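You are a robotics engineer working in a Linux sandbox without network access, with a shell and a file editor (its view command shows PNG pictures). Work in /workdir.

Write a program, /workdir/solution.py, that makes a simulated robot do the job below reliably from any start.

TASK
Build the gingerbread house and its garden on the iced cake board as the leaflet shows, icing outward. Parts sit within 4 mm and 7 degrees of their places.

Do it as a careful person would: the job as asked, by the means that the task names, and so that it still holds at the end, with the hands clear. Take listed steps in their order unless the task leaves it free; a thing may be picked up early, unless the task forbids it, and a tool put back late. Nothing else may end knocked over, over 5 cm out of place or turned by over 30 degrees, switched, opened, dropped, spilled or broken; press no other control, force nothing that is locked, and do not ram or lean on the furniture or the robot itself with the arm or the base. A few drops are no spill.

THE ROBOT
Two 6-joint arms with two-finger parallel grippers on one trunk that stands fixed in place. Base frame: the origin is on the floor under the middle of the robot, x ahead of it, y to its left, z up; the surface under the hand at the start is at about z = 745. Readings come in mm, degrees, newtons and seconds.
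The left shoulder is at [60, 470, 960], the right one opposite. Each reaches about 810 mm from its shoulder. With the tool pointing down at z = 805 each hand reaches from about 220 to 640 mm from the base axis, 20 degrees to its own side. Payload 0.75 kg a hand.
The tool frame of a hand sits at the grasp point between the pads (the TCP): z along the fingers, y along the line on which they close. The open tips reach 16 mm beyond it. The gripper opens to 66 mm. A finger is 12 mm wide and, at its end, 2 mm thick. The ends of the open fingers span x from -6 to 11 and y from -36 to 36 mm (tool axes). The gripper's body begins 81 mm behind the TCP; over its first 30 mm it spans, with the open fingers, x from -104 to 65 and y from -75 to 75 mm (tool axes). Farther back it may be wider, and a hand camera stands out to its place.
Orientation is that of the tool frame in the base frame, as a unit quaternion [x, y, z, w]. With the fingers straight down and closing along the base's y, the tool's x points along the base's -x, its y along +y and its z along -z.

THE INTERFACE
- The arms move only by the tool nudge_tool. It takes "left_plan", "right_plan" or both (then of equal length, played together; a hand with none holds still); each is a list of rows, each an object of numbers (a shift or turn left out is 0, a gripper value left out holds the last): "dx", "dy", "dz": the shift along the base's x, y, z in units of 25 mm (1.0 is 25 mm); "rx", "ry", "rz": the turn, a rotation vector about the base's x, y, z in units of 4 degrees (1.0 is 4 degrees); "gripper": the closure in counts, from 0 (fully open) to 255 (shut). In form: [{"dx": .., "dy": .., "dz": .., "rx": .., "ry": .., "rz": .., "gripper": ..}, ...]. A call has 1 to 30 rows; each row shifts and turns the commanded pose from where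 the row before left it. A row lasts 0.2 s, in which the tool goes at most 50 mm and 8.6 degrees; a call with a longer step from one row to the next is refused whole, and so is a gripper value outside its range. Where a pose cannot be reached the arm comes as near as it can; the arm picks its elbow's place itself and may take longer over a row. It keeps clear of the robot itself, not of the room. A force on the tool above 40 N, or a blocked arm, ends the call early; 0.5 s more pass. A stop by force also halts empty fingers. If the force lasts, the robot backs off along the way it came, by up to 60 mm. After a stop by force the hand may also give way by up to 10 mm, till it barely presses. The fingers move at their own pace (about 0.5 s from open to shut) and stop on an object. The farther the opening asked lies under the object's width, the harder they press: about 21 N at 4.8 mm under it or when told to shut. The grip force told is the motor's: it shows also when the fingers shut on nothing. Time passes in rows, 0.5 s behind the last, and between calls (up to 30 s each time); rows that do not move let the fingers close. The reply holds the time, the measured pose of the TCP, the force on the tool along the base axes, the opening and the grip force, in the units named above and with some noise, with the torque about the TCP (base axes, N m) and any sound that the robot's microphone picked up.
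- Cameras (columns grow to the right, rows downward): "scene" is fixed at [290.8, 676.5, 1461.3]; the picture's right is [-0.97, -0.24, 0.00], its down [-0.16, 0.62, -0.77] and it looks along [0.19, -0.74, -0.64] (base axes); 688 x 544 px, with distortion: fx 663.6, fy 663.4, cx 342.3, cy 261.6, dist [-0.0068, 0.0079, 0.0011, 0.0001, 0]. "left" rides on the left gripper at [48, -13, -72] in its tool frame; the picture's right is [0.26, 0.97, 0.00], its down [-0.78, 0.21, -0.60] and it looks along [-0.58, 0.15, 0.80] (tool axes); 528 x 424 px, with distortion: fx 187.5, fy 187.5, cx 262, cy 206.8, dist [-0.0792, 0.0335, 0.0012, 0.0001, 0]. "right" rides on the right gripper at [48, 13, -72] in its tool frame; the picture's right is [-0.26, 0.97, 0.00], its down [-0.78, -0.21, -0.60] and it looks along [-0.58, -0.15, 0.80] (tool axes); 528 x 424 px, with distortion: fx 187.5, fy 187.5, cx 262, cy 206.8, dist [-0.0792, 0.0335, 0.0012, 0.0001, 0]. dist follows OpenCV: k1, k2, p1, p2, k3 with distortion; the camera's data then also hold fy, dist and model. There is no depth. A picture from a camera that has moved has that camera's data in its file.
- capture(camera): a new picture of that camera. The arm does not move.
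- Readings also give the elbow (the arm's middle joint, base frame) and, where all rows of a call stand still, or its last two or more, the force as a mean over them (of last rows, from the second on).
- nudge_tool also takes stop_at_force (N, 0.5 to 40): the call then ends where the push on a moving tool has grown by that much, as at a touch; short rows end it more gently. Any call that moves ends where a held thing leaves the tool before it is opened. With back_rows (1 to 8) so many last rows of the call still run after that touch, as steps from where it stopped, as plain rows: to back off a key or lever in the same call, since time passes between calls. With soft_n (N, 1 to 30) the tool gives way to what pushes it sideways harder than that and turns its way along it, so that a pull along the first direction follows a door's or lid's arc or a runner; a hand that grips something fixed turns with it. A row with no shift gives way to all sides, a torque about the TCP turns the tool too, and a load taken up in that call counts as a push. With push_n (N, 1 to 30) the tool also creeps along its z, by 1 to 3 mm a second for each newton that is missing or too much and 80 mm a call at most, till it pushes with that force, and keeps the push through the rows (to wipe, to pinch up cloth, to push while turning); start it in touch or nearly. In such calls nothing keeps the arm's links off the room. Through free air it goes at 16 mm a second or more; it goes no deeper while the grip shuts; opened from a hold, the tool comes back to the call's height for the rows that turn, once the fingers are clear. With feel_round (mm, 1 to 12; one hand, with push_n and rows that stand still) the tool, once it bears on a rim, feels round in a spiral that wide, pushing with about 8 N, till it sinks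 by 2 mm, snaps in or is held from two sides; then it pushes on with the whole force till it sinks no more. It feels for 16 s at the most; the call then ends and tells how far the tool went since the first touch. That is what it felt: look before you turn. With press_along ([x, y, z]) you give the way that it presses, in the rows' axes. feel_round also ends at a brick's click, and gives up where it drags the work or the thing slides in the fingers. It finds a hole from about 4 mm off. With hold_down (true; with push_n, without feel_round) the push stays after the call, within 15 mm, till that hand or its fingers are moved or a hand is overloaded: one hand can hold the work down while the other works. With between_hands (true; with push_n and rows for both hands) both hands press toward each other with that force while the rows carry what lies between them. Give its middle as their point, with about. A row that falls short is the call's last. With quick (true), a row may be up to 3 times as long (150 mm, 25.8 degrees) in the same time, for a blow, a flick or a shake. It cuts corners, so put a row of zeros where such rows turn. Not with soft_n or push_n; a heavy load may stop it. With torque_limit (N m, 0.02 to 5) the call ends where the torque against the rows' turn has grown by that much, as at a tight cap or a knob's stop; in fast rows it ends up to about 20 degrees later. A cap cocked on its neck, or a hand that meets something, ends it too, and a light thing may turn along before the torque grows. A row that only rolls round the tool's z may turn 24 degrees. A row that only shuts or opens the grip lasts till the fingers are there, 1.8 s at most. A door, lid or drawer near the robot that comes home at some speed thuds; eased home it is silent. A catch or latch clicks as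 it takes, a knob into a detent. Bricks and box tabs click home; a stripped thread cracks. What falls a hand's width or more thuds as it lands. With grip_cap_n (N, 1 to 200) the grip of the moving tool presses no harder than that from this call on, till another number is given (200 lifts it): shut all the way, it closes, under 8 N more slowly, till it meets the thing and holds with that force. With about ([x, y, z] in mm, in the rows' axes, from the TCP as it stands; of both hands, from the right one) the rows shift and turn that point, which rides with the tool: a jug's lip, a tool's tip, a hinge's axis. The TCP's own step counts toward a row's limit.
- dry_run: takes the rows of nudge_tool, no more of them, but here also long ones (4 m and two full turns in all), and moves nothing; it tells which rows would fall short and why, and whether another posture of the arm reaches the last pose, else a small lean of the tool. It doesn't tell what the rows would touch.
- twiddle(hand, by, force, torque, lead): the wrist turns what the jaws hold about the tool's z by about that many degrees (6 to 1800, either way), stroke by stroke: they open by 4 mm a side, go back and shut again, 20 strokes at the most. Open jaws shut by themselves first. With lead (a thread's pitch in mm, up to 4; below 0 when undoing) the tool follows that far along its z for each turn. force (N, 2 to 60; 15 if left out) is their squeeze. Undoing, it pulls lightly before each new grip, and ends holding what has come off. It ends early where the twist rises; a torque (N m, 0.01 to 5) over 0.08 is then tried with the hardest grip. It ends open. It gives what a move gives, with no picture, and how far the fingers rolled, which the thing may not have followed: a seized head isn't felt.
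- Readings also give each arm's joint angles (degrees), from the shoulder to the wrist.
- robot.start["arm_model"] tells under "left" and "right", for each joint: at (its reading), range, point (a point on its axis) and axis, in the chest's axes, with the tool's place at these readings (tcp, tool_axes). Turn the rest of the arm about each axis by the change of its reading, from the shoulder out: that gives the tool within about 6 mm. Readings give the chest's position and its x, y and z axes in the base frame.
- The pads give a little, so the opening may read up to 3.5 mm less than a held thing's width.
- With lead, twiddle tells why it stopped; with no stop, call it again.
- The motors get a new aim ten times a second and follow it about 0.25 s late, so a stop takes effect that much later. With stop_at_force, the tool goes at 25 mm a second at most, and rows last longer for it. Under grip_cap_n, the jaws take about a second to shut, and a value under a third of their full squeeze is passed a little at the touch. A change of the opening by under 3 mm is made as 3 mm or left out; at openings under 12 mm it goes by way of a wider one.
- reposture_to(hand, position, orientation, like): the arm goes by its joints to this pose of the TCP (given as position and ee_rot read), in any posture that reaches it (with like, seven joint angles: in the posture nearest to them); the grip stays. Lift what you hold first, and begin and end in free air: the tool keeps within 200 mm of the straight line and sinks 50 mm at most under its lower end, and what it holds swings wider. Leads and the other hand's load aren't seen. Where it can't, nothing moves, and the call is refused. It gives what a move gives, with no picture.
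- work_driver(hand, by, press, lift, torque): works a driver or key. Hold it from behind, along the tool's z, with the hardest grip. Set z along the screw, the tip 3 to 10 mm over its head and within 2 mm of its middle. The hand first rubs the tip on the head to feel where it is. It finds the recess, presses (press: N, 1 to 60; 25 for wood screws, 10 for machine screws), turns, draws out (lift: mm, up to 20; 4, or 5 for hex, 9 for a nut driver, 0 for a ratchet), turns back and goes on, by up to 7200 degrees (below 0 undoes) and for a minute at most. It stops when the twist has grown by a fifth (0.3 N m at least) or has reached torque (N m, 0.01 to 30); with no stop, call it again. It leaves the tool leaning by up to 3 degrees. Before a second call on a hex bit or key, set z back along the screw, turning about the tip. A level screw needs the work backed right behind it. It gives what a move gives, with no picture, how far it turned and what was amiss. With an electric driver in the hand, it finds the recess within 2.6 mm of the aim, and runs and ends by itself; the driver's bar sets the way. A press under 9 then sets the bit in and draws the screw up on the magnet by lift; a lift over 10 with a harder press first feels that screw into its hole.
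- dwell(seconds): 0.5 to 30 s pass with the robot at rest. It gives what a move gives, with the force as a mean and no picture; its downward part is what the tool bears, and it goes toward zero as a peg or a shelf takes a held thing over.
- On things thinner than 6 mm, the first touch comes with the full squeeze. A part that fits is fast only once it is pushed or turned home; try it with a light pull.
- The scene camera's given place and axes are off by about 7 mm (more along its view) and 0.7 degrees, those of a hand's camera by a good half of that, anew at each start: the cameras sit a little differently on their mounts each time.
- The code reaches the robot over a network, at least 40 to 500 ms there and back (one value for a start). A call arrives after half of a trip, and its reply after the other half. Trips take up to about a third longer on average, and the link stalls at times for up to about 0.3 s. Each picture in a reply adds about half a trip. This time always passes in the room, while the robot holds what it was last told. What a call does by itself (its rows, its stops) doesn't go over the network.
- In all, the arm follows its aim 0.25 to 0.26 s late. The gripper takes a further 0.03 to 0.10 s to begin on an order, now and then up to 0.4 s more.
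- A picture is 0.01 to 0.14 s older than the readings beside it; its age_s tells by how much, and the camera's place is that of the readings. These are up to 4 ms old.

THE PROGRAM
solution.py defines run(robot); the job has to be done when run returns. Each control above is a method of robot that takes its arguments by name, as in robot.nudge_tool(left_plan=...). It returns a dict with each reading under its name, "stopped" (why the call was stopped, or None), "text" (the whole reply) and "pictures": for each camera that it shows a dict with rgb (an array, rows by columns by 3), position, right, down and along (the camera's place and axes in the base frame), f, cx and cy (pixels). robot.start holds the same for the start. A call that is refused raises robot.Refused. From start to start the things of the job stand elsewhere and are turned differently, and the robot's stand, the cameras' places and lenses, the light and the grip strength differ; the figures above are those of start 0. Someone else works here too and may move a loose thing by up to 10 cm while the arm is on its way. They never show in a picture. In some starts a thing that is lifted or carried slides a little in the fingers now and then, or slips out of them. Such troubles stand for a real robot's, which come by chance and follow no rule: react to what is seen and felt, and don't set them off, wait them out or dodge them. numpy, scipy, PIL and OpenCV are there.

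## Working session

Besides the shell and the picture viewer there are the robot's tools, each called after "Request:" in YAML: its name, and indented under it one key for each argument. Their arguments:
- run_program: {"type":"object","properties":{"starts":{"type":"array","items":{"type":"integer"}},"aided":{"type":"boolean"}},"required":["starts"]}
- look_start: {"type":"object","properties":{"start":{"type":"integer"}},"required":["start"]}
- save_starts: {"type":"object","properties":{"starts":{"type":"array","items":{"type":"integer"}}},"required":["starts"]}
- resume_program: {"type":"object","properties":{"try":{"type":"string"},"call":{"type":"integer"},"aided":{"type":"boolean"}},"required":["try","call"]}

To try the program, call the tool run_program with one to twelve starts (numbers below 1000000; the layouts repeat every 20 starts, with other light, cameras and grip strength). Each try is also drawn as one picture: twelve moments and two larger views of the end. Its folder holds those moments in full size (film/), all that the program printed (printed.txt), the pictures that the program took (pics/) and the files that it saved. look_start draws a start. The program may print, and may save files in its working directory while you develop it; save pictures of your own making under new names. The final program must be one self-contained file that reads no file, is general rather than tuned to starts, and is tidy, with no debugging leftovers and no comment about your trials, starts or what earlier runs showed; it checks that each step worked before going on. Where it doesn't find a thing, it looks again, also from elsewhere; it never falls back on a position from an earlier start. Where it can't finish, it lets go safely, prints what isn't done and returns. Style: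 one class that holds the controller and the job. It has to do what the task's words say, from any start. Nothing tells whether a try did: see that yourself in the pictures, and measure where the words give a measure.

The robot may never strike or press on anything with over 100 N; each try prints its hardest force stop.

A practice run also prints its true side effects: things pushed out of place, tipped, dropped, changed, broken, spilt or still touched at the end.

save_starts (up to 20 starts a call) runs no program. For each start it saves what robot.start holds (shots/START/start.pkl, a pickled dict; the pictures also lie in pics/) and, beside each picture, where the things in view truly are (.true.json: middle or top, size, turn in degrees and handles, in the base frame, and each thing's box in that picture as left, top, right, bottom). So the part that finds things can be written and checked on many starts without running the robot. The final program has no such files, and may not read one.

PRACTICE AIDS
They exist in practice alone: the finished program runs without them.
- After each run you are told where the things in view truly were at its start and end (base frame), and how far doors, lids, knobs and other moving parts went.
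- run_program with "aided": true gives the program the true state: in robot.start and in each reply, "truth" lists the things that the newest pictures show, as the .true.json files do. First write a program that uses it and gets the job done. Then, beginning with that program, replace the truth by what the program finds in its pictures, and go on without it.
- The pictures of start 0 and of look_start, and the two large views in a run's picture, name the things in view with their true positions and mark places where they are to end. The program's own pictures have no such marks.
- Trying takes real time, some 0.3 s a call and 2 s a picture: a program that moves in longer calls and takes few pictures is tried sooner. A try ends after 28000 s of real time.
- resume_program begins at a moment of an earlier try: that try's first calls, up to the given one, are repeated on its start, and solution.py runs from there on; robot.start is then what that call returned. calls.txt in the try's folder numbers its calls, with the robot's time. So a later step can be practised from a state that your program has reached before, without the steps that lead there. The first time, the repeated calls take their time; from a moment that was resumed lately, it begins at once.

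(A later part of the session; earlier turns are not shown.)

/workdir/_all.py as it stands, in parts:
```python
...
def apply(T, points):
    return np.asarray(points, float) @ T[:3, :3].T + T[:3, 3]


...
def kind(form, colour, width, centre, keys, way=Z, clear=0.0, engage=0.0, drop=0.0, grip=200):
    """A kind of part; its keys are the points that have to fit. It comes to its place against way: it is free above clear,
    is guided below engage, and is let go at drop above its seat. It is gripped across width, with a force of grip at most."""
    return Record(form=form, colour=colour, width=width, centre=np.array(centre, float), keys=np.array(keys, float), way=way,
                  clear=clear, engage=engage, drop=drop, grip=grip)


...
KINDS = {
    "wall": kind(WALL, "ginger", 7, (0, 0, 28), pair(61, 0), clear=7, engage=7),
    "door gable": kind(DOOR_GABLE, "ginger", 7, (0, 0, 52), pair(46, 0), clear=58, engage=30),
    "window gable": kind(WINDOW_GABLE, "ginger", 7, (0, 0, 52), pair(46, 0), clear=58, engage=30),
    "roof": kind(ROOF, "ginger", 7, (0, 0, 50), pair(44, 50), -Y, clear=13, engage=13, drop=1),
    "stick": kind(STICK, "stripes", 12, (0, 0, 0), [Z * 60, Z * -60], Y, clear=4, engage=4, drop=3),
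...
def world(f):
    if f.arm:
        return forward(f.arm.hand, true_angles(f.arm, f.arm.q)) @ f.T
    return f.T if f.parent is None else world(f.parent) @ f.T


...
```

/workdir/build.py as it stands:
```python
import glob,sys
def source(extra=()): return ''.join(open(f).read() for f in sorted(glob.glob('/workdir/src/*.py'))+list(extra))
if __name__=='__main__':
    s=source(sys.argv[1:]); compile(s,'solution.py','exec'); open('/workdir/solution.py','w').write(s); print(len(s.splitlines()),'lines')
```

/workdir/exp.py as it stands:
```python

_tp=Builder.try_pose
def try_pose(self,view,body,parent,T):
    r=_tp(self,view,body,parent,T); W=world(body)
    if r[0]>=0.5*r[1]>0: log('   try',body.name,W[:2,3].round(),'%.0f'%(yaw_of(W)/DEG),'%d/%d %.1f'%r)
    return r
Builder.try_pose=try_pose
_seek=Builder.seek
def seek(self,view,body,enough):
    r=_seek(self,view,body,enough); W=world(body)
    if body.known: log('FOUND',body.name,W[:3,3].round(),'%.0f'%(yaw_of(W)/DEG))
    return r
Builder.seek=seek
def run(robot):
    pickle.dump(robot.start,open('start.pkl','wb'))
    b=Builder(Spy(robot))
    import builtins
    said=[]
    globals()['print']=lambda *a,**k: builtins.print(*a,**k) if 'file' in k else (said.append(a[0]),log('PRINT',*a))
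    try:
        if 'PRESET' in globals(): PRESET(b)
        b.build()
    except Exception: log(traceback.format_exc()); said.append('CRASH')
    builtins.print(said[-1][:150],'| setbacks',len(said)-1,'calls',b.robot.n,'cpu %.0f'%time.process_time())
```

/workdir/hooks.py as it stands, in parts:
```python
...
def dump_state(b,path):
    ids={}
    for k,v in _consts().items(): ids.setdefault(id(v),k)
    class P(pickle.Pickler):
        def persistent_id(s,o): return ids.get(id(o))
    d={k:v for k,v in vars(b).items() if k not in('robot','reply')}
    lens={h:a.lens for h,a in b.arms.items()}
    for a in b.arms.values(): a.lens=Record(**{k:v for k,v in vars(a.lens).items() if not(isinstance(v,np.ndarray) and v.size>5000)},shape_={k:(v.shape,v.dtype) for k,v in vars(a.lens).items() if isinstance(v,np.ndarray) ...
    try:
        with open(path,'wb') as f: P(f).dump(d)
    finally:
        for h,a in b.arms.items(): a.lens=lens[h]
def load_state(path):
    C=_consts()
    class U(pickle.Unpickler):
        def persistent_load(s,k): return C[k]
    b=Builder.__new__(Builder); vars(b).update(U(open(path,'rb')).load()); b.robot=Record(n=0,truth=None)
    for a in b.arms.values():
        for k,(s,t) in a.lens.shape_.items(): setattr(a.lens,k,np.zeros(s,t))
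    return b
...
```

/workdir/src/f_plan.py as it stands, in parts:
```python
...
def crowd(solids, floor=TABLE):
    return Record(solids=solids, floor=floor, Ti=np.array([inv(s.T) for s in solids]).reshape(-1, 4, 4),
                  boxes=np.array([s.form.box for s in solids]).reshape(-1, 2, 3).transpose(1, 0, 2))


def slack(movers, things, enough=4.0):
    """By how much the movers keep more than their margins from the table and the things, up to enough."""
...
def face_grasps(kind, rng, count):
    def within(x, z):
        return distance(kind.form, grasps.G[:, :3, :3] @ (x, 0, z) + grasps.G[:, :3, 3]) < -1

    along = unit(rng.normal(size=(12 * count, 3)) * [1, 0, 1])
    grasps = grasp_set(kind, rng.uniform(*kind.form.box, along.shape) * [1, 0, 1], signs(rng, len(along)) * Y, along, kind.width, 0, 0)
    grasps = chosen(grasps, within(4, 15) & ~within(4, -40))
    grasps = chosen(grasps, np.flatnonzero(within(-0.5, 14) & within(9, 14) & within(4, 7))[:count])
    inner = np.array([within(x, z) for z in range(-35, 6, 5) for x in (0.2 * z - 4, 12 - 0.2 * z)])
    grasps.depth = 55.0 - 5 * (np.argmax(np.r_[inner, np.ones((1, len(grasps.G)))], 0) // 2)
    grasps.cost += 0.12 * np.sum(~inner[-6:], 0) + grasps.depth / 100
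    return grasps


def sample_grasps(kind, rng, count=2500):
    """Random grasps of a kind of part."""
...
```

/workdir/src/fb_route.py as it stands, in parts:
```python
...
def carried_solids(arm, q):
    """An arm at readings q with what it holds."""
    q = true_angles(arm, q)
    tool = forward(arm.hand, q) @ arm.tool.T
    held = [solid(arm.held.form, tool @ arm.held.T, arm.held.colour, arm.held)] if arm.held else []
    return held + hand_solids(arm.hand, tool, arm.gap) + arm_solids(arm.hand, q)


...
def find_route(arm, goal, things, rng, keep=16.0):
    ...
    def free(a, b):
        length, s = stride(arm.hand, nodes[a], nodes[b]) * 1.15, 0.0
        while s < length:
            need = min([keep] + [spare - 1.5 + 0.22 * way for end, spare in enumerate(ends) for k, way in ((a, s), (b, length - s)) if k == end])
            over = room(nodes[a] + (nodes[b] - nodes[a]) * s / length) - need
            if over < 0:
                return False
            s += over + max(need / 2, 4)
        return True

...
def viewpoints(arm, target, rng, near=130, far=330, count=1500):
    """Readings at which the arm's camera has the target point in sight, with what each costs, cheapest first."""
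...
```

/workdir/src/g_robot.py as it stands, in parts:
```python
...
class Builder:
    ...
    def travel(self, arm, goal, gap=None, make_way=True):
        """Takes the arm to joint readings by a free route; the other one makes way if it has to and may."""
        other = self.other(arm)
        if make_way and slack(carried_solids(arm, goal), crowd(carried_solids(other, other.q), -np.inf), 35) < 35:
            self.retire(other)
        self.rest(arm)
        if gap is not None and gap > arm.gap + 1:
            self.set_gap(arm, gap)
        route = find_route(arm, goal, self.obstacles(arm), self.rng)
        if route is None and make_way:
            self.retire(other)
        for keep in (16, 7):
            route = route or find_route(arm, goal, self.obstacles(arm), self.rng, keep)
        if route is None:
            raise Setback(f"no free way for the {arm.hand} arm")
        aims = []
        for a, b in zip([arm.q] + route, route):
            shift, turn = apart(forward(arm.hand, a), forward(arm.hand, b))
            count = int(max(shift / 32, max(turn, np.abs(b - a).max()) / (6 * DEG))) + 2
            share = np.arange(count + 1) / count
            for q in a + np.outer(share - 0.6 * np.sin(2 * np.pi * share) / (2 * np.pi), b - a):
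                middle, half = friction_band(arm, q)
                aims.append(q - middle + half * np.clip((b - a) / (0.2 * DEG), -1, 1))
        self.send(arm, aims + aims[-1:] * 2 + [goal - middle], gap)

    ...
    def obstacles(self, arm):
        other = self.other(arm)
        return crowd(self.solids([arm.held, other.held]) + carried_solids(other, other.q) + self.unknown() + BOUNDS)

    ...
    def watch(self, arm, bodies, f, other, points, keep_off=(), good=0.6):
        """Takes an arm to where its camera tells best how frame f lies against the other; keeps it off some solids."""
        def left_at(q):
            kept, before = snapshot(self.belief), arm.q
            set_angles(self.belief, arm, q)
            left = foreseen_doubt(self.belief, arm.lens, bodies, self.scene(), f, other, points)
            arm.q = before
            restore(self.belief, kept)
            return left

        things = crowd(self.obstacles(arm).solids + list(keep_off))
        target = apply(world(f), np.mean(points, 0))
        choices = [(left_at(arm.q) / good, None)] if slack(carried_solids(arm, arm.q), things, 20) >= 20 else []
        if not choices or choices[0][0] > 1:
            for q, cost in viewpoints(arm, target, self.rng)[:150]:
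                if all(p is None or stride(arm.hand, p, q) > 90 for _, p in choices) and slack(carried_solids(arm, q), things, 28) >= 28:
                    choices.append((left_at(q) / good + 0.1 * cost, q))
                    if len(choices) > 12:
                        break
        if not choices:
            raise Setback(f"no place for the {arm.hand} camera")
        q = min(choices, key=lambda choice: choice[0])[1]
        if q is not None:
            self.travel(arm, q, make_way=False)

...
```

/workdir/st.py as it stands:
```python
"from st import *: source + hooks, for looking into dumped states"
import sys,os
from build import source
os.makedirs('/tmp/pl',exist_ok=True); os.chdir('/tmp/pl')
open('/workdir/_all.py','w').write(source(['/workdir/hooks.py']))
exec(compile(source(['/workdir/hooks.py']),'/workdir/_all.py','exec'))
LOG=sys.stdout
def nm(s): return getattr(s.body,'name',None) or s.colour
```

```bash
cd /workdir && python - <<'E'
s=open('src/f_plan.py').read()
old=s[s.index("    inner = np.array([within(x, z) for z in range(-35, 6, 5)"):s.index("    return grasps\n\n\ndef sample_grasps")]
new='''    x, _, z = np.einsum("gpi,gij->jgp", kind.form.balls[:, :3] - grasps.G[:, None, :3, 3], grasps.G[:, :3, :3])
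    grasps.depth = np.minimum(17 - np.where(np.abs(x - 4) < 10 - 0.2 * z, z, 5).min(1), 55)
    grasps.cost += 0.12 * sum(~within(x, z) for z in (-5, 0, 5) for x in (0.2 * z - 4, 12 - 0.2 * z)) + grasps.depth / 100
'''
s=s.replace(old,new); open('src/f_plan.py','w').write(s)
s=open('src/fb_route.py').read()
s=s.replace("spare - 1.5 + 0.22 * way","spare - 1.5 + keep / 72 * way"); open('src/fb_route.py','w').write(s)
s=open('src/g_robot.py').read()
s=s.replace("for keep in (16, 7):","for keep in (16, 9, 4):")
s=s.replace("for q, cost in viewpoints(arm, target, self.rng)[:150]:\n","for rank, (q, cost) in enumerate(viewpoints(arm, target, self.rng)):\n")
s=s.replace("""                    choices.append((left_at(q) / good + 0.1 * cost, q))
                    if len(choices) > 12:
                        break
""","""                    choices.append((left_at(q) / good + 0.1 * cost, q))
                if len(choices) > 12 or rank > 150 and len(choices) > 3:
                    break
""")
open('src/g_robot.py','w').write(s)
s=open('hooks.py').read()
s=s.replace("if not(isinstance(v,np.ndarray) and v.size>5000)},","if not(isinstance(v,np.ndarray) and v.size>5000) and k!='maps'},maps={},")
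open('hooks.py','w').write(s)
E
cat > t35.py <<'E'
from st import *
b=load_state('/tmp/fake0/sb0.pkl'); arm=b.arms['right']; part=b.arms['left'].held
things=b.obstacles(arm)
V=viewpoints(arm,apply(world(part),np.mean(part.kind.keys,0)),b.rng)
print(len(V),world(b.board)[:3,3])
from collections import Counter
def who(q):
    C=carried_solids(arm,q)
    return sorted([(round(slack([c],crowd([s]),45),1),i,nm(s)) for i,c in enumerate(C) for s in things.solids])[0]
print([ (who(q)) for q,c in V[:150:15]])
print([i for i,(q,c) in enumerate(V) if slack(carried_solids(arm,q),things,28)>=28])
for k in ('wall','green tree','roof'):
    g=sample_grasps(KINDS[k],b.rng); print(k,np.percentile(g.depth,[0,10,50,90,100]))
E
python t35.py
```

```text
768 [414.3 -81.4 758. ]
[(np.float64(-18.6), 2, 'finger'), (np.float64(-27.0), 2, 'finger'), (np.float64(-27.2), 2, 'finger'), (np.float64(-28.4), 2, 'finger'), (np.float64(-7.6), 1, 'finger'), (np.float64(-19.3), 2, 'finger'), (np.float64(-24.6), 2, 'finger'), (np.float64(-28.7), 2, 'finger'), (np.float64(-16.1), 2, 'finger'), (np.float64(-18.2), 2, 'finger')]
[167, 184, 201, 245, 258, 264, 270, 292, 297, 308, 311, 318, 326, 347, 354, 358, 364, 372, 376, 382, 389, 396, 401, 408, 425, 433, 460, 461, 467, 472, 484, 488, 490, 499, 500, 501, 504, 506, 510, 521, 527, 531, 540, 541, 550, 555, 585, 591, 594, 601, 624, 627, 636, 645, 653, 663, 668, 679, 683, 695, 718, 719, 725, 731, 733, 737, 745, 749, 756, 762, 763]
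wall [12.  19.7 43.5 55.  55. ]
green tree [12.  18.7 36.  55.  55. ]
roof [12.  20.4 42.6 55.  55. ]
```

```bash
cd /workdir && python build.py hooks.py exp.py && (OMP_NUM_THREADS=1 timeout 560 python fake.py 2 & OMP_NUM_THREADS=1 timeout 560 python fake.py 0; wait); grep -n "SETBACK\|Error\|File" /tmp/fake2/log.txt /tmp/fake0/log.txt | head -20; ls -la /tmp/fake0/*.pkl | head -3; df -h /tmp /workdir | tail -2
```

```text
2472 lines
The house and its garden are built. | setbacks 1 calls 894 cpu 89
The house and its garden are built. | setbacks 0 calls 826 cpu 119
/tmp/fake2/log.txt:344: 521.9 SETBACK0 no grasp brings the green tree to its place
-rw-r--r-- 1 agent agent   345999 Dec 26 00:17 /tmp/fake0/st0000.pkl
-rw-r--r-- 1 agent agent   347644 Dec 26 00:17 /tmp/fake0/st0084.pkl
-rw-r--r-- 1 agent agent   347836 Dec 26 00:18 /tmp/fake0/st0125.pkl
/dev/vda        252G  2.7G   79G   4% /
/dev/vda        252G  2.7G   79G   4% /
```

Request:
run_program:
  starts: [9,0,6,3]
  aided: true

```text
start 9: the program ran to its end; ended at 1156 s after 845 calls; force stops 11, the hardest at 49 N; side effects: gh door broken; gh roof1 broken; picture: runs/016_start9/film.png
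truly, at the start (base frame, mm): iced cake board middle [431.0, -3.0, 756.0], turned 2.0 degrees; gingerbread wall middle [339.0, 282.0, 782.0], turned -95.0 degrees; door gable middle [443.0, 272.0, 817.0], turned -95.0 degrees; gingerbread roof panel middle [546.0, 262.0, 803.0], turned -95.0 degrees; gingerbread wall middle [391.0, 277.0, 782.0], turned -95.0 degrees; window gable middle [495.0, 267.0, 817.0], turned -95.0 degrees; gingerbread roof panel middle [598.0, 257.0, 803.0], turned -95.0 degrees; green tree cookie middle [447.0, -259.0, 788.0], turned -95.0 degrees; white tree cookie middle [547.0, -268.0, 796.0], turned -95.0 degrees; green tree cookie middle [497.0, -263.0, 788.0], turned -95.0 degrees; white tree cookie middle [597.0, -272.0, 796.0], turned -95.0 degrees; peppermint stick middle [486.0, -352.0, 768.0], turned -91.0 degrees; lollipop middle [551.0, -175.0, 753.0], turned -134.0 degrees; lollipop middle [337.0, -477.0, 753.0], turned -152.0 degrees; red gumdrop middle [409.0, -164.0, 756.0], turned 53.0 degrees; yellow gumdrop middle [300.0, -279.0, 756.0], turned -28.0 degrees
truly, at the end (base frame, mm): iced cake board middle [407.0, -101.0, 756.0], turned 0.0 degrees; gingerbread wall middle [362.0, -68.0, 788.0], turned -90.0 degrees; door gable middle [408.0, -111.0, 823.0], turned 1.0 degrees; gingerbread roof panel middle [447.0, -68.0, 853.0], turned 90.0 degrees; gingerbread wall middle [454.0, -68.0, 788.0], turned 90.0 degrees; window gable middle [408.0, -23.0, 823.0], turned -180.0 degrees; gingerbread roof panel middle [370.0, -69.0, 852.0], turned -90.0 degrees; green tree cookie middle [447.0, -259.0, 788.0], turned -95.0 degrees; white tree cookie middle [547.0, -268.0, 796.0], turned -95.0 degrees; green tree cookie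 middle [497.0, -263.0, 788.0], turned -95.0 degrees; white tree cookie middle [597.0, -272.0, 796.0], turned -95.0 degrees; peppermint stick middle [486.0, -352.0, 768.0], turned -91.0 degrees; lollipop middle [387.0, -257.0, 753.0], turned -156.0 degrees; lollipop middle [337.0, -477.0, 753.0], turned -152.0 degrees; red gumdrop middle [370.0, 149.0, 756.0], turned 160.0 degrees; yellow gumdrop middle [300.0, -279.0, 756.0], turned -28.0 degrees
Not in place: green tree, green tree, white tree, white tree, stick, lollipop, lollipop, red gumdrop, yellow gumdrop, green gumdrop. | setbacks 15 calls 845 cpu 250

start 0: the program ran to its end; ended at 2779 s after 2416 calls; force stops 0; side effects: none; picture: runs/016_start0/film.png
truly, at the start (base frame, mm): iced cake board middle [506.0, -51.0, 756.0], turned -4.0 degrees; gingerbread wall middle [429.0, 231.0, 782.0], turned -78.0 degrees; door gable middle [531.0, 252.0, 817.0], turned -78.0 degrees; gingerbread roof panel middle [632.0, 274.0, 803.0], turned -78.0 degrees; gingerbread wall middle [480.0, 242.0, 782.0], turned -78.0 degrees; window gable middle [582.0, 263.0, 817.0], turned -78.0 degrees; gingerbread roof panel middle [683.0, 285.0, 803.0], turned -78.0 degrees; green tree cookie middle [485.0, -318.0, 788.0], turned -80.0 degrees; white tree cookie middle [584.0, -300.0, 796.0], turned -80.0 degrees; green tree cookie middle [534.0, -309.0, 788.0], turned -80.0 degrees; white tree cookie middle [633.0, -292.0, 796.0], turned -80.0 degrees; peppermint stick middle [564.0, -395.0, 768.0], turned -90.0 degrees; lollipop middle [364.0, -512.0, 753.0], turned -170.0 degrees; lollipop middle [420.0, -574.0, 753.0], turned 172.0 degrees; red gumdrop middle [350.0, -268.0, 756.0],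 turned 36.0 degrees; yellow gumdrop middle [314.0, -418.0, 756.0], turned 123.0 degrees
truly, at the end (base frame, mm): iced cake board middle [399.0, -81.0, 756.0], turned -5.0 degrees; gingerbread wall middle [448.0, -54.0, 788.0], turned 85.0 degrees; door gable middle [399.0, -93.0, 823.0], turned -6.0 degrees; gingerbread roof panel middle [440.0, -53.0, 852.0], turned 86.0 degrees; gingerbread wall middle [356.0, -45.0, 788.0], turned -95.0 degrees; window gable middle [405.0, -6.0, 823.0], turned 174.0 degrees; gingerbread roof panel middle [354.0, -44.0, 854.0], turned -106.0 degrees; green tree cookie middle [512.0, -110.0, 794.0], turned 175.0 degrees; white tree cookie middle [284.0, -91.0, 802.0], turned 85.0 degrees; green tree cookie middle [283.0, -91.0, 794.0], turned 175.0 degrees; white tree cookie middle [513.0, -110.0, 802.0], turned -94.0 degrees; peppermint stick middle [397.0, -49.0, 889.0], turned -14.0 degrees; lollipop middle [589.0, -180.0, 753.0], turned -46.0 degrees; lollipop middle [420.0, -574.0, 753.0], turned 172.0 degrees; red gumdrop middle [350.0, -268.0, 756.0], turned 35.0 degrees; yellow gumdrop middle [314.0, -418.0, 756.0], turned 123.0 degrees
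Not in place: lollipop, lollipop, red gumdrop, yellow gumdrop, green gumdrop. | setbacks 14 calls 2416 cpu 642

start 6: the program ran to its end; ended at 1692 s after 1355 calls; force stops 0; side effects: none; picture: runs/016_start6/film.png
truly, at the start (base frame, mm): iced cake board middle [434.0, -19.0, 756.0], turned 8.0 degrees; gingerbread wall middle [302.0, 209.0, 782.0], turned -71.0 degrees; door gable middle [400.0, 242.0, 817.0], turned -71.0 degrees; gingerbread roof panel middle [499.0, 276.0, 803.0], turned -71.0 degrees; gingerbread wall middle [351.0, 225.0, 782.0], turned -71.0 degrees; window gable middle [450.0, 259.0, 817.0], turned -71.0 degrees; gingerbread roof panel middle [548.0, 293.0, 803.0], turned -71.0 degrees; green tree cookie middle [420.0, -263.0, 788.0], turned -94.0 degrees; white tree cookie middle [520.0, -270.0, 796.0], turned -94.0 degrees; green tree cookie middle [470.0, -266.0, 788.0], turned -94.0 degrees; white tree cookie middle [570.0, -273.0, 796.0], turned -94.0 degrees; peppermint stick middle [513.0, -351.0, 768.0], turned -86.0 degrees; lollipop middle [715.0, -187.0, 753.0], turned -1.0 degrees; lollipop middle [324.0, -257.0, 753.0], turned -23.0 degrees; red gumdrop middle [316.0, -478.0, 756.0], turned -154.0 degrees; yellow gumdrop middle [327.0, -189.0, 756.0], turned 21.0 degrees
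truly, at the end (base frame, mm): iced cake board middle [371.0, -84.0, 756.0], turned 8.0 degrees; gingerbread wall middle [411.0, -45.0, 788.0], turned 98.0 degrees; door gable middle [372.0, -95.0, 823.0], turned 8.0 degrees; gingerbread roof panel middle [539.0, 72.0, 795.0], turned 114.0 degrees; gingerbread wall middle [320.0, -58.0, 788.0], turned -82.0 degrees; window gable middle [359.0, -8.0, 823.0], turned -172.0 degrees; gingerbread roof panel middle [548.0, 293.0, 803.0], turned -71.0 degrees; green tree cookie middle [420.0, -263.0, 788.0], turned -94.0 degrees; white tree cookie middle [520.0, -270.0, 796.0], turned -94.0 degrees; green tree cookie middle [470.0, -266.0, 788.0], turned -94.0 degrees; white tree cookie middle [570.0, -273.0, 796.0], turned -94.0 degrees; peppermint stick middle [513.0, -351.0, 768.0], turned -86.0 degrees; lollipop middle [715.0, -187.0, 753.0], turned -1.0 degrees; lollipop middle [324.0, -257.0, 753.0], turned -23.0 degrees; red gumdrop middle [316.0, -478.0, 756.0], turned -154.0 degrees; yellow gumdrop middle [575.0, -202.0, 756.0], turned 146.0 degrees
Not in place: roof, roof, green tree, green tree, white tree, white tree, stick, lollipop, lollipop, red gumdrop, yellow gumdrop, green gumdrop. | setbacks 14 calls 1355 cpu 308

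start 3: the program ran to its end; ended at 3887 s after 3524 calls; force stops 0; side effects: gh window broken; gh roof1 broken; gh fir0 broken; gh tip0 broken; picture: runs/016_start3/film.png
truly, at the start (base frame, mm): iced cake board middle [488.0, -112.0, 756.0], turned -90.0 degrees; gingerbread wall middle [303.0, 237.0, 782.0], turned -98.0 degrees; door gable middle [405.0, 222.0, 817.0], turned -98.0 degrees; gingerbread roof panel middle [508.0, 207.0, 803.0], turned -98.0 degrees; gingerbread wall middle [354.0, 230.0, 782.0], turned -98.0 degrees; window gable middle [457.0, 215.0, 817.0], turned -98.0 degrees; gingerbread roof panel middle [560.0, 200.0, 803.0], turned -98.0 degrees; green tree cookie middle [397.0, -371.0, 788.0], turned -84.0 degrees; white tree cookie middle [497.0, -361.0, 796.0], turned -84.0 degrees; green tree cookie middle [447.0, -366.0, 788.0], turned -84.0 degrees; white tree cookie middle [546.0, -356.0, 796.0], turned -84.0 degrees; peppermint stick middle [514.0, -445.0, 768.0], turned -90.0 degrees; lollipop middle [692.0, -272.0, 753.0], turned 169.0 degrees; lollipop middle [393.0, -575.0, 753.0], turned 11.0 degrees; red gumdrop middle [308.0, -324.0, 756.0], turned -87.0 degrees; yellow gumdrop middle [298.0, -439.0, 756.0], turned -49.0 degrees
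truly, at the end (base frame, mm): iced cake board middle [490.0, -112.0, 756.0], turned -90.0 degrees; gingerbread wall middle [522.0, -66.0, 788.0], turned 179.0 degrees; door gable middle [478.0, -111.0, 823.0], turned -90.0 degrees; gingerbread roof panel middle [523.0, -74.0, 852.0], turned 179.0 degrees; gingerbread wall middle [522.0, -158.0, 788.0], turned 0.0 degrees; window gable middle [567.0, -112.0, 823.0], turned 90.0 degrees; gingerbread roof panel middle [523.0, -149.0, 852.0], turned -1.0 degrees; green tree cookie middle [523.0, -1.0, 761.0], turned -88.0 degrees; white tree cookie middle [308.0, -108.0, 788.0], turned 79.0 degrees; green tree cookie middle [470.0, -226.0, 794.0], turned 89.0 degrees; white tree cookie middle [544.0, -356.0, 796.0], turned -84.0 degrees; peppermint stick middle [518.0, -111.0, 893.0], turned -91.0 degrees; lollipop middle [692.0, -272.0, 753.0], turned 169.0 degrees; lollipop middle [393.0, -575.0, 753.0], turned 11.0 degrees; red gumdrop middle [308.0, -324.0, 756.0], turned -87.0 degrees; yellow gumdrop middle [298.0, -439.0, 756.0], turned -49.0 degrees
Not in place: white tree, white tree, lollipop, lollipop, red gumdrop, yellow gumdrop, green gumdrop. | setbacks 23 calls 3524 cpu 473
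```

```bash
cd /workdir; for s in 9 0 6 3; do echo == $s; grep -n "SETBACK\|STOPPED\|TEXT\| PLAN\|fetch" runs/016_start$s/log.txt | cut -c1-150 | head -60; done
```

```text
== 9
91:  67.2 #21 fetch board [411.6 -97.8 760.2]
92:  67.2  PLAN r@[-0. -0.  0.] tilt 9 depth 16 r@[-0. -0.  0.] tilt 3 depth 16 cost 1.3 stopover at [ 354.9 -246.1  756. ]
96: 107.3   SETBACK0 the lollipop is not where it was
107: 117.2 #28 fetch board [411.6 -97.8 760.2]
108: 117.2  PLAN r@[-0. -0.  0.] tilt 12 depth 16 r@[-0. -0.  0.] tilt 4 depth 16 cost 1.2 stopover at [ 395.  -243.4  756. ]
128: 172.7  PLAN r@[ 0.  0. 12.] tilt 37 depth 16 r@[ 0.  0. 12.] tilt 37 depth 16 cost 3.3 stopover at [390.3 141.8 745. ]
164: 281.9 (fetch took 13.4s cpu)
166: 281.9 PLAN l@[ 1.  0. 33.] tilt 16 depth 35 l@[ 1.  0. 33.] tilt 15 depth 35 cost 0.9 
216: 337.9 PLAN l@[-0.  0. 33.] tilt 31 depth 44 l@[-0.  0. 33.] tilt 32 depth 44 cost 1.2 
250: 390.8 PLAN l@[ 0.  0. 56.] tilt 50 depth 55 r@[-1.  0. 88.] tilt 36 depth 35 cost 3.8 
314: 504.1 PLAN l@[ 0.  0. 64.] tilt 26 depth 55 l@[ 0.  0. 64.] tilt 26 depth 55 cost 1.5 
367: 581.3 PLAN l@[ 1.  0. 57.] tilt 12 depth 53 l@[ 1.  0. 57.] tilt 46 depth 53 cost 1.6 
405: 657.9 PLAN l@[-6.  0. 73.] tilt 55 depth 55 r@[57.  0. 17.] tilt 51 depth 55 cost 6.0 
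453: 760.6 PLAN r@[-0.  1.  3.] tilt 7 depth 14 r@[-0.  1.  3.] tilt 7 depth 14 cost 0.3 
458: 772.1  SETBACK1 the stick is not where it was
490: 800.3 PLAN r@[-0.  1.  0.] tilt 5 depth 14 r@[-0.  1.  0.] tilt 4 depth 14 cost 0.1 
494: 814.2  SETBACK2 the stick is not where it was
526: 847.9 PLAN r@[0. 1. 1.] tilt 5 depth 14 r@[0. 1. 1.] tilt 5 depth 14 cost 0.2 
530: 861.1  SETBACK3 the stick is not where it was
539: 861.1 PLAN r@[-0.  1. -2.] tilt 6 depth 14 r@[-0.  1. -2.] tilt 6 depth 14 cost 1.4 
549: 904.0  STOPPED stopped (right hand): the force on the tool passed its limit at 44 N (the readings are from after the stop); the commanded pose is
550: 904.0  TEXT stops so far: 1, the hardest at 44 N
551: 904.0  TEXT stopped (right hand): the force on the tool passed its limit at 44 N (the readings are from after the stop); the commanded pose is no
552: 904.0  SETBACK4 the right arm was stopped: stopped (right hand): the force on the tool passed its limit at 44 N (the readings are from after the 
554: 904.9 TEXT stops so far: 1, the hardest at 44 N
555: 905.8 TEXT stops so far: 1, the hardest at 44 N
557: 906.7 TEXT stops so far: 1, the hardest at 44 N
558: 907.7 TEXT stops so far: 1, the hardest at 44 N
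559: 908.5 TEXT stops so far: 1, the hardest at 44 N
560: 909.4 TEXT stops so far: 1, the hardest at 44 N
562: 910.2 TEXT stops so far: 1, the hardest at 44 N
564: 910.2 PLAN r@[0. 1. 1.] tilt 10 depth 14 r@[0. 1. 1.] tilt 13 depth 14 cost 1.1 
567: 914.1   TEXT stops so far: 1, the hardest at 44 N
569: 915.2  TEXT stops so far: 1, the hardest at 44 N
570: 916.1  TEXT stops so far: 1, the hardest at 44 N
572: 917.0  TEXT stops so far: 1, the hardest at 44 N
573: 917.8  TEXT stops so far: 1, the hardest at 44 N
574: 918.7  TEXT stops so far: 1, the hardest at 44 N
575: 919.5  TEXT stops so far: 1, the hardest at 44 N
577: 920.3  TEXT stops so far: 1, the hardest at 44 N
578: 921.2  TEXT stops so far: 1, the hardest at 44 N
579: 922.0  TEXT stops so far: 1, the hardest at 44 N
581: 922.9  TEXT stops so far: 1, the hardest at 44 N
582: 923.7  TEXT stops so far: 1, the hardest at 44 N
583: 924.6  TEXT stops so far: 1, the hardest at 44 N
585: 925.4  TEXT stops so far: 1, the hardest at 44 N
586: 926.2  TEXT stops so far: 1, the hardest at 44 N
587: 927.2  TEXT stops so far: 1, the hardest at 44 N
589: 928.0  TEXT stops so far: 1, the hardest at 44 N
590: 928.8  TEXT stops so far: 1, the hardest at 44 N
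591: 930.0  STOPPED stopped (right hand): the force on the tool passed its limit at 47 N (the readings are from after the stop); the commanded pose is
592: 930.0  TEXT stops so far: 2, the hardest at 47 N
593: 930.0  TEXT stopped (right hand): the force on the tool passed its limit at 47 N (the readings are from after the stop); the commanded pose is no
594: 930.0  SETBACK5 the right arm was stopped: stopped (right hand): the force on the tool passed its limit at 47 N (the readings are from after the 
596: 930.8 TEXT stops so far: 2, the hardest at 47 N
597: 931.8 TEXT stops so far: 2, the hardest at 47 N
599: 932.7 TEXT stops so far: 2, the hardest at 47 N
600: 933.5 TEXT stops so far: 2, the hardest at 47 N
601: 934.3 TEXT stops so far: 2, the hardest at 47 N
602: 935.1 TEXT stops so far: 2, the hardest at 47 N
== 0
103: 141.7 #42 fetch board [398.7 -80.2 758. ]
122: 226.9 (fetch took 3.4s cpu)
124: 226.9 PLAN l@[ 5.  0. 32.] tilt 27 depth 41 l@[ 5.  0. 32.] tilt 27 depth 41 cost 1.2 
171: 307.5  SETBACK0 the wall does not sit in its place
174: 307.5 PLAN r@[-3.  0. 27.] tilt 2 depth 37 r@[-3.  0. 27.] tilt 1 depth 37 cost 0.9 
212: 376.0 PLAN l@[-4.  0. 43.] tilt 12 depth 24 l@[-4.  0. 43.] tilt 12 depth 24 cost 1.1 
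252: 446.4 PLAN l@[-2.  0. 64.] tilt 59 depth 55 l@[-2.  0. 64.] tilt 59 depth 55 cost 2.3 
305: 535.8 PLAN l@[21.  0. 54.] tilt 3 depth 55 l@[21.  0. 54.] tilt 3 depth 55 cost 3.1 
360: 606.9 PLAN l@[-19.   0.  61.] tilt 67 depth 55 r@[-1.  0. 73.] tilt 46 depth 36 cost 4.6 
420: 731.4 PLAN l@[-57.   0.  28.] tilt 38 depth 29 l@[-57.   0.  28.] tilt 56 depth 29 cost 5.3 
459: 802.1 PLAN r@[-0.  1.  2.] tilt 15 depth 14 r@[-0.  1.  2.] tilt 12 depth 14 cost 0.3 
494: 871.5 PLAN r@[ 4.  0. 19.] tilt 3 depth 55 r@[ 4.  0. 19.] tilt 3 depth 55 cost 3.4 
529: 930.0 PLAN r@[-2.  0. 28.] tilt 0 depth 48 r@[-2.  0. 28.] tilt 0 depth 48 cost 1.1 
616:1038.1 PLAN r@[-13.   0.  37.] tilt 15 depth 33 r@[-13.   0.  37.] tilt 16 depth 33 cost 2.1 
692:1144.1 #817 fetch tree rack [ 538.6 -308.3  744.6]
708:1170.8 PLAN r@[12.  0. 32.] tilt 12 depth 43 r@[12.  0. 32.] tilt 12 depth 43 cost 2.4 
762:1244.5 PLAN r@[ 0. -0. -0.] tilt 32 depth 16 r@[ 0. -0. -0.] tilt 68 depth 16 cost 0.9 
767:1265.2  SETBACK1 the lollipop is not where it was
782:1294.9 PLAN r@[-0. -0. -0.] tilt 40 depth 16 r@[-0. -0. -0.] tilt 59 depth 16 cost 0.8 
898:1433.0  SETBACK2 the lollipop does not go in
903:1436.3 PLAN held r@[-0. -2. -1.] tilt 38 depth 16 cost 2.8 stopover at [ 421.7 -248.2  756. ]
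914:1477.1 PLAN r@[ 0. -0. -0.] tilt 37 depth 16 r@[ 0. -0. -0.] tilt 64 depth 16 cost 1.3 
1021:1609.8  SETBACK3 the lollipop does not go in
1025:1614.8 PLAN held r@[-2.  3. -5.] tilt 60 depth 16 cost 0.5 
1125:1720.7  SETBACK4 the lollipop does not go in
1129:1724.0 PLAN held r@[-1.  5. -5.] tilt 63 depth 16 cost 0.6 
1229:1832.6  SETBACK5 the lollipop does not go in
1233:1835.9 PLAN held r@[-0.  5. -6.] tilt 67 depth 16 cost 0.6 
1332:1945.0  SETBACK6 the lollipop does not go in
1336:1948.3 PLAN held r@[-0.  7. -6.] tilt 68 depth 16 cost 0.7 
1444:2071.0  SETBACK7 the lollipop does not go in
1448:2075.9 PLAN held r@[-3.  5. -6.] tilt 66 depth 16 cost 0.6 
1548:2177.7  SETBACK8 the lollipop does not go in
1552:2181.8 PLAN held r@[-1.  6. -6.] tilt 64 depth 16 cost 0.6 
1658:2294.2  SETBACK9 the lollipop does not go in
1662:2297.4 PLAN held r@[-1.  7. -6.] tilt 63 depth 16 cost 0.6 
1764:2416.7  SETBACK10 the lollipop does not go in
1768:2422.6 PLAN held r@[-3.  5. -4.] tilt 56 depth 16 cost 0.5 
1873:2533.8  SETBACK11 the lollipop does not go in
1877:2537.1 PLAN held r@[-3.  6. -5.] tilt 58 depth 16 cost 0.5 
1975:2636.5  SETBACK12 the lollipop does not go in
1979:2639.7 PLAN held r@[-3.  6. -5.] tilt 60 depth 16 cost 0.6 
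2077:2733.2  SETBACK13 the lollipop does not go in
2079:2733.2 PLAN held r@[-3.  6. -5.] tilt 40 depth 16 cost 2.2 stopover at [ 584.5 -189.7  756. ]
== 6
77:  46.7 #16 fetch board [374.5 -81.4 758.8]
78:  46.7  PLAN r@[ 0.  0. 12.] tilt 2 depth 16 r@[ 0.  0. 12.] tilt 2 depth 16 cost 1.0 stopover at [ 576.  -204.1  745. ]
107: 164.7 (fetch took 6.1s cpu)
109: 164.7 PLAN l@[ 2.  0. 27.] tilt 15 depth 41 l@[ 2.  0. 27.] tilt 15 depth 41 cost 1.1 
146: 238.0 PLAN l@[-1.  0. 37.] tilt 19 depth 32 l@[-1.  0. 37.] tilt 19 depth 32 cost 1.1 
181: 288.1 PLAN l@[-9.  0. 59.] tilt 50 depth 55 r@[ 0.  0. 81.] tilt 20 depth 50 cost 3.9 
247: 403.7 PLAN l@[ 2.  0. 66.] tilt 13 depth 55 l@[ 2.  0. 66.] tilt 13 depth 55 cost 1.4 
300: 485.1 PLAN l@[ 2.  0. 66.] tilt 15 depth 44 l@[ 2.  0. 66.] tilt 47 depth 44 cost 1.7 
373: 609.1  SETBACK0 the roof does not go in
377: 612.9 PLAN held l@[ 2.  0. 67.] tilt 46 depth 44 cost 0.6 
447: 698.6  SETBACK1 the roof does not go in
451: 702.5 PLAN held l@[ 5.  0. 68.] tilt 46 depth 44 cost 0.7 
519: 784.0  SETBACK2 the roof does not go in
523: 787.8 PLAN held l@[ 5.  1. 68.] tilt 46 depth 44 cost 0.7 
589: 868.7  SETBACK3 the roof does not go in
593: 872.6 PLAN held l@[ 2.  0. 67.] tilt 46 depth 44 cost 0.6 
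662: 956.7  SETBACK4 the roof does not go in
666: 960.5 PLAN held l@[ 3.  1. 68.] tilt 46 depth 44 cost 0.7 
735:1042.6  SETBACK5 the roof does not go in
739:1046.5 PLAN held l@[ 5.  0. 68.] tilt 46 depth 44 cost 0.7 
805:1127.2  SETBACK6 the roof does not go in
809:1131.1 PLAN held l@[ 7.  1. 68.] tilt 46 depth 44 cost 0.7 
878:1215.3  SETBACK7 the roof does not go in
882:1218.2 PLAN held l@[14.  1. 68.] tilt 46 depth 44 cost 1.3 
947:1287.5  SETBACK8 the roof does not go in
951:1291.3 PLAN held l@[16.  1. 70.] tilt 47 depth 44 cost 1.2 
1015:1371.8  SETBACK9 the roof does not go in
1019:1375.7 PLAN held l@[17.  1. 71.] tilt 47 depth 44 cost 1.3 
1087:1455.1  SETBACK10 the roof does not go in
1091:1458.9 PLAN held l@[19.  2. 72.] tilt 47 depth 44 cost 1.6 
1156:1523.9  SETBACK11 the roof does not go in
1160:1527.8 PLAN held l@[18.  2. 72.] tilt 47 depth 44 cost 1.2 
1223:1590.1  SETBACK12 the roof does not go in
1227:1593.9 PLAN held l@[19.  2. 72.] tilt 47 depth 44 cost 1.8 
1289:1654.5  SETBACK13 the roof does not go in
1291:1654.5 PLAN held l@[20.  2. 72.] tilt 16 depth 44 cost 3.0 stopover at [549.9  53.7 745. ]
== 3
103: 120.8 #34 fetch board [ 491.6 -113.6  758.4]
105: 120.8 PLAN r@[12.  0. 41.] tilt 46 depth 47 r@[12.  0. 41.] tilt 47 depth 47 cost 3.2 
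146: 242.8 PLAN l@[ 9.  0. 53.] tilt 49 depth 26 r@[ 1.  0. 31.] tilt 42 depth 53 cost 4.0 
261: 417.4  SETBACK0 the wall does not go in
265: 421.0 PLAN held r@[-2. -0. 31.] tilt 44 depth 53 cost 0.3 
360: 505.6  SETBACK1 the wall does not go in
364: 509.2 PLAN held r@[-1. -0. 31.] tilt 46 depth 53 cost 0.3 
459: 595.0  SETBACK2 the wall does not go in
463: 598.7 PLAN held r@[-1. -0. 31.] tilt 49 depth 53 cost 0.3 
534: 665.0 PLAN l@[-11.   0.  78.] tilt 55 depth 47 l@[-11.   0.  78.] tilt 55 depth 47 cost 2.6 
590: 759.7 PLAN l@[  0.   0. 100.] tilt 39 depth 27 r@[-6.  0. 57.] tilt 49 depth 55 cost 3.9 
653: 870.8 PLAN l@[ 1.  0. 74.] tilt 6 depth 33 r@[56.  0. 58.] tilt 72 depth 19 cost 5.6 
742:1038.1  SETBACK3 the roof does not go in
746:1041.7 PLAN held r@[55. -1. 56.] tilt 72 depth 19 cost 2.5 
811:1104.6  SETBACK4 the roof does not go in
815:1108.2 PLAN held r@[56. -1. 57.] tilt 72 depth 19 cost 2.2 
870:1156.9  SETBACK5 the roof does not sit in its place
873:1156.9 PLAN r@[ 3.  0. 50.] tilt 45 depth 55 r@[ 3.  0. 50.] tilt 45 depth 55 cost 1.7 
877:1171.8  SETBACK6 the roof is not where it was
895:1202.5 PLAN r@[ 2.  0. 54.] tilt 46 depth 53 r@[ 2.  0. 54.] tilt 45 depth 53 cost 1.8 
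902:1225.2  SETBACK7 the roof is not where it was
908:1225.2 PLAN r@[-6.  0. 52.] tilt 46 depth 55 r@[-6.  0. 52.] tilt 47 depth 55 cost 1.9 
915:1249.0  SETBACK8 the roof is not where it was
921:1249.0 PLAN r@[-3.  0. 52.] tilt 47 depth 55 r@[-3.  0. 52.] tilt 46 depth 55 cost 1.8 
959:1321.5 PLAN l@[ 1.  0. 77.] tilt 10 depth 31 r@[-57.   0.  61.] tilt 77 depth 17 cost 5.4 
1054:1457.1 PLAN r@[-0.  1.  4.] tilt 10 depth 14 r@[-0.  1.  4.] tilt 14 depth 14 cost 1.0 
1091:1528.5 PLAN r@[11.  0. 47.] tilt 32 depth 17 l@[-2.  0. 17.] tilt 56 depth 31 cost 4.0 
1149:1633.7 PLAN r@[-1.  0. 29.] tilt 8 depth 47 r@[-1.  0. 29.] tilt 8 depth 47 cost 1.1 
1184:1706.2 PLAN r@[17.  0. 19.] tilt 15 depth 38 r@[17.  0. 19.] tilt 15 depth 38 cost 2.9 
1322:1910.8  SETBACK9 the white tree does not go in
1326:1918.2 PLAN held r@[16. -0. 15.] tilt 15 depth 38 cost 2.1 
1431:2042.0  SETBACK10 the white tree does not go in
1435:2048.5 PLAN held r@[16. -0. 15.] tilt 14 depth 38 cost 2.4 
1544:2176.6  SETBACK11 the white tree does not go in
1548:2182.9 PLAN held r@[16. -0. 15.] tilt 14 depth 38 cost 2.3 
1662:2314.6  SETBACK12 the white tree does not go in
1666:2322.0 PLAN held r@[16. -0. 15.] tilt 14 depth 38 cost 2.7 
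1786:2455.0  SETBACK13 the white tree does not go in
1790:2461.4 PLAN held r@[16.  0. 16.] tilt 13 depth 38 cost 2.8 
1908:2592.2  SETBACK14 the white tree does not go in
1912:2599.4 PLAN held r@[16.  0. 15.] tilt 14 depth 38 cost 2.7 
2027:2730.7  SETBACK15 the white tree does not go in
2031:2737.1 PLAN held r@[16.  0. 15.] tilt 14 depth 38 cost 2.9 
2142:2865.0  SETBACK16 the white tree does not go in
2146:2871.4 PLAN held r@[16.  0. 15.] tilt 14 depth 38 cost 3.0 
2261:3005.1  SETBACK17 the white tree does not go in
2265:3011.4 PLAN r@[16. -0. 15.] tilt 13 depth 38 l@[-17.   0.  10.] tilt 160 depth 20 r@[-12.   0.  33.] tilt 29 depth 24 cost 5.6 
2409:3241.8  SETBACK18 the white tree does not go in
2413:3248.1 PLAN r@[-11.   1.  36.] tilt 29 depth 24 l@[15.  0. 12.] tilt 56 depth 21 cost 3.5 
2526:3423.2  SETBACK19 the white tree does not go in
2530:3430.3 PLAN held l@[14. -1. 11.] tilt 55 depth 21 cost 1.3 
2638:3567.3  SETBACK20 the white tree does not go in
2642:3573.6 PLAN held l@[14. -1. 12.] tilt 55 depth 21 cost 1.1 
2760:3711.4  SETBACK21 the white tree does not go in
2764:3717.6 PLAN held l@[13. -1. 11.] tilt 55 depth 21 cost 1.6 
2870:3844.2  SETBACK22 the white tree does not go in
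2872:3844.2 PLAN held l@[12. -1. 12.] tilt 55 depth 21 cost 2.6 stopover at [ 311.6 -103.5  745. ]
```

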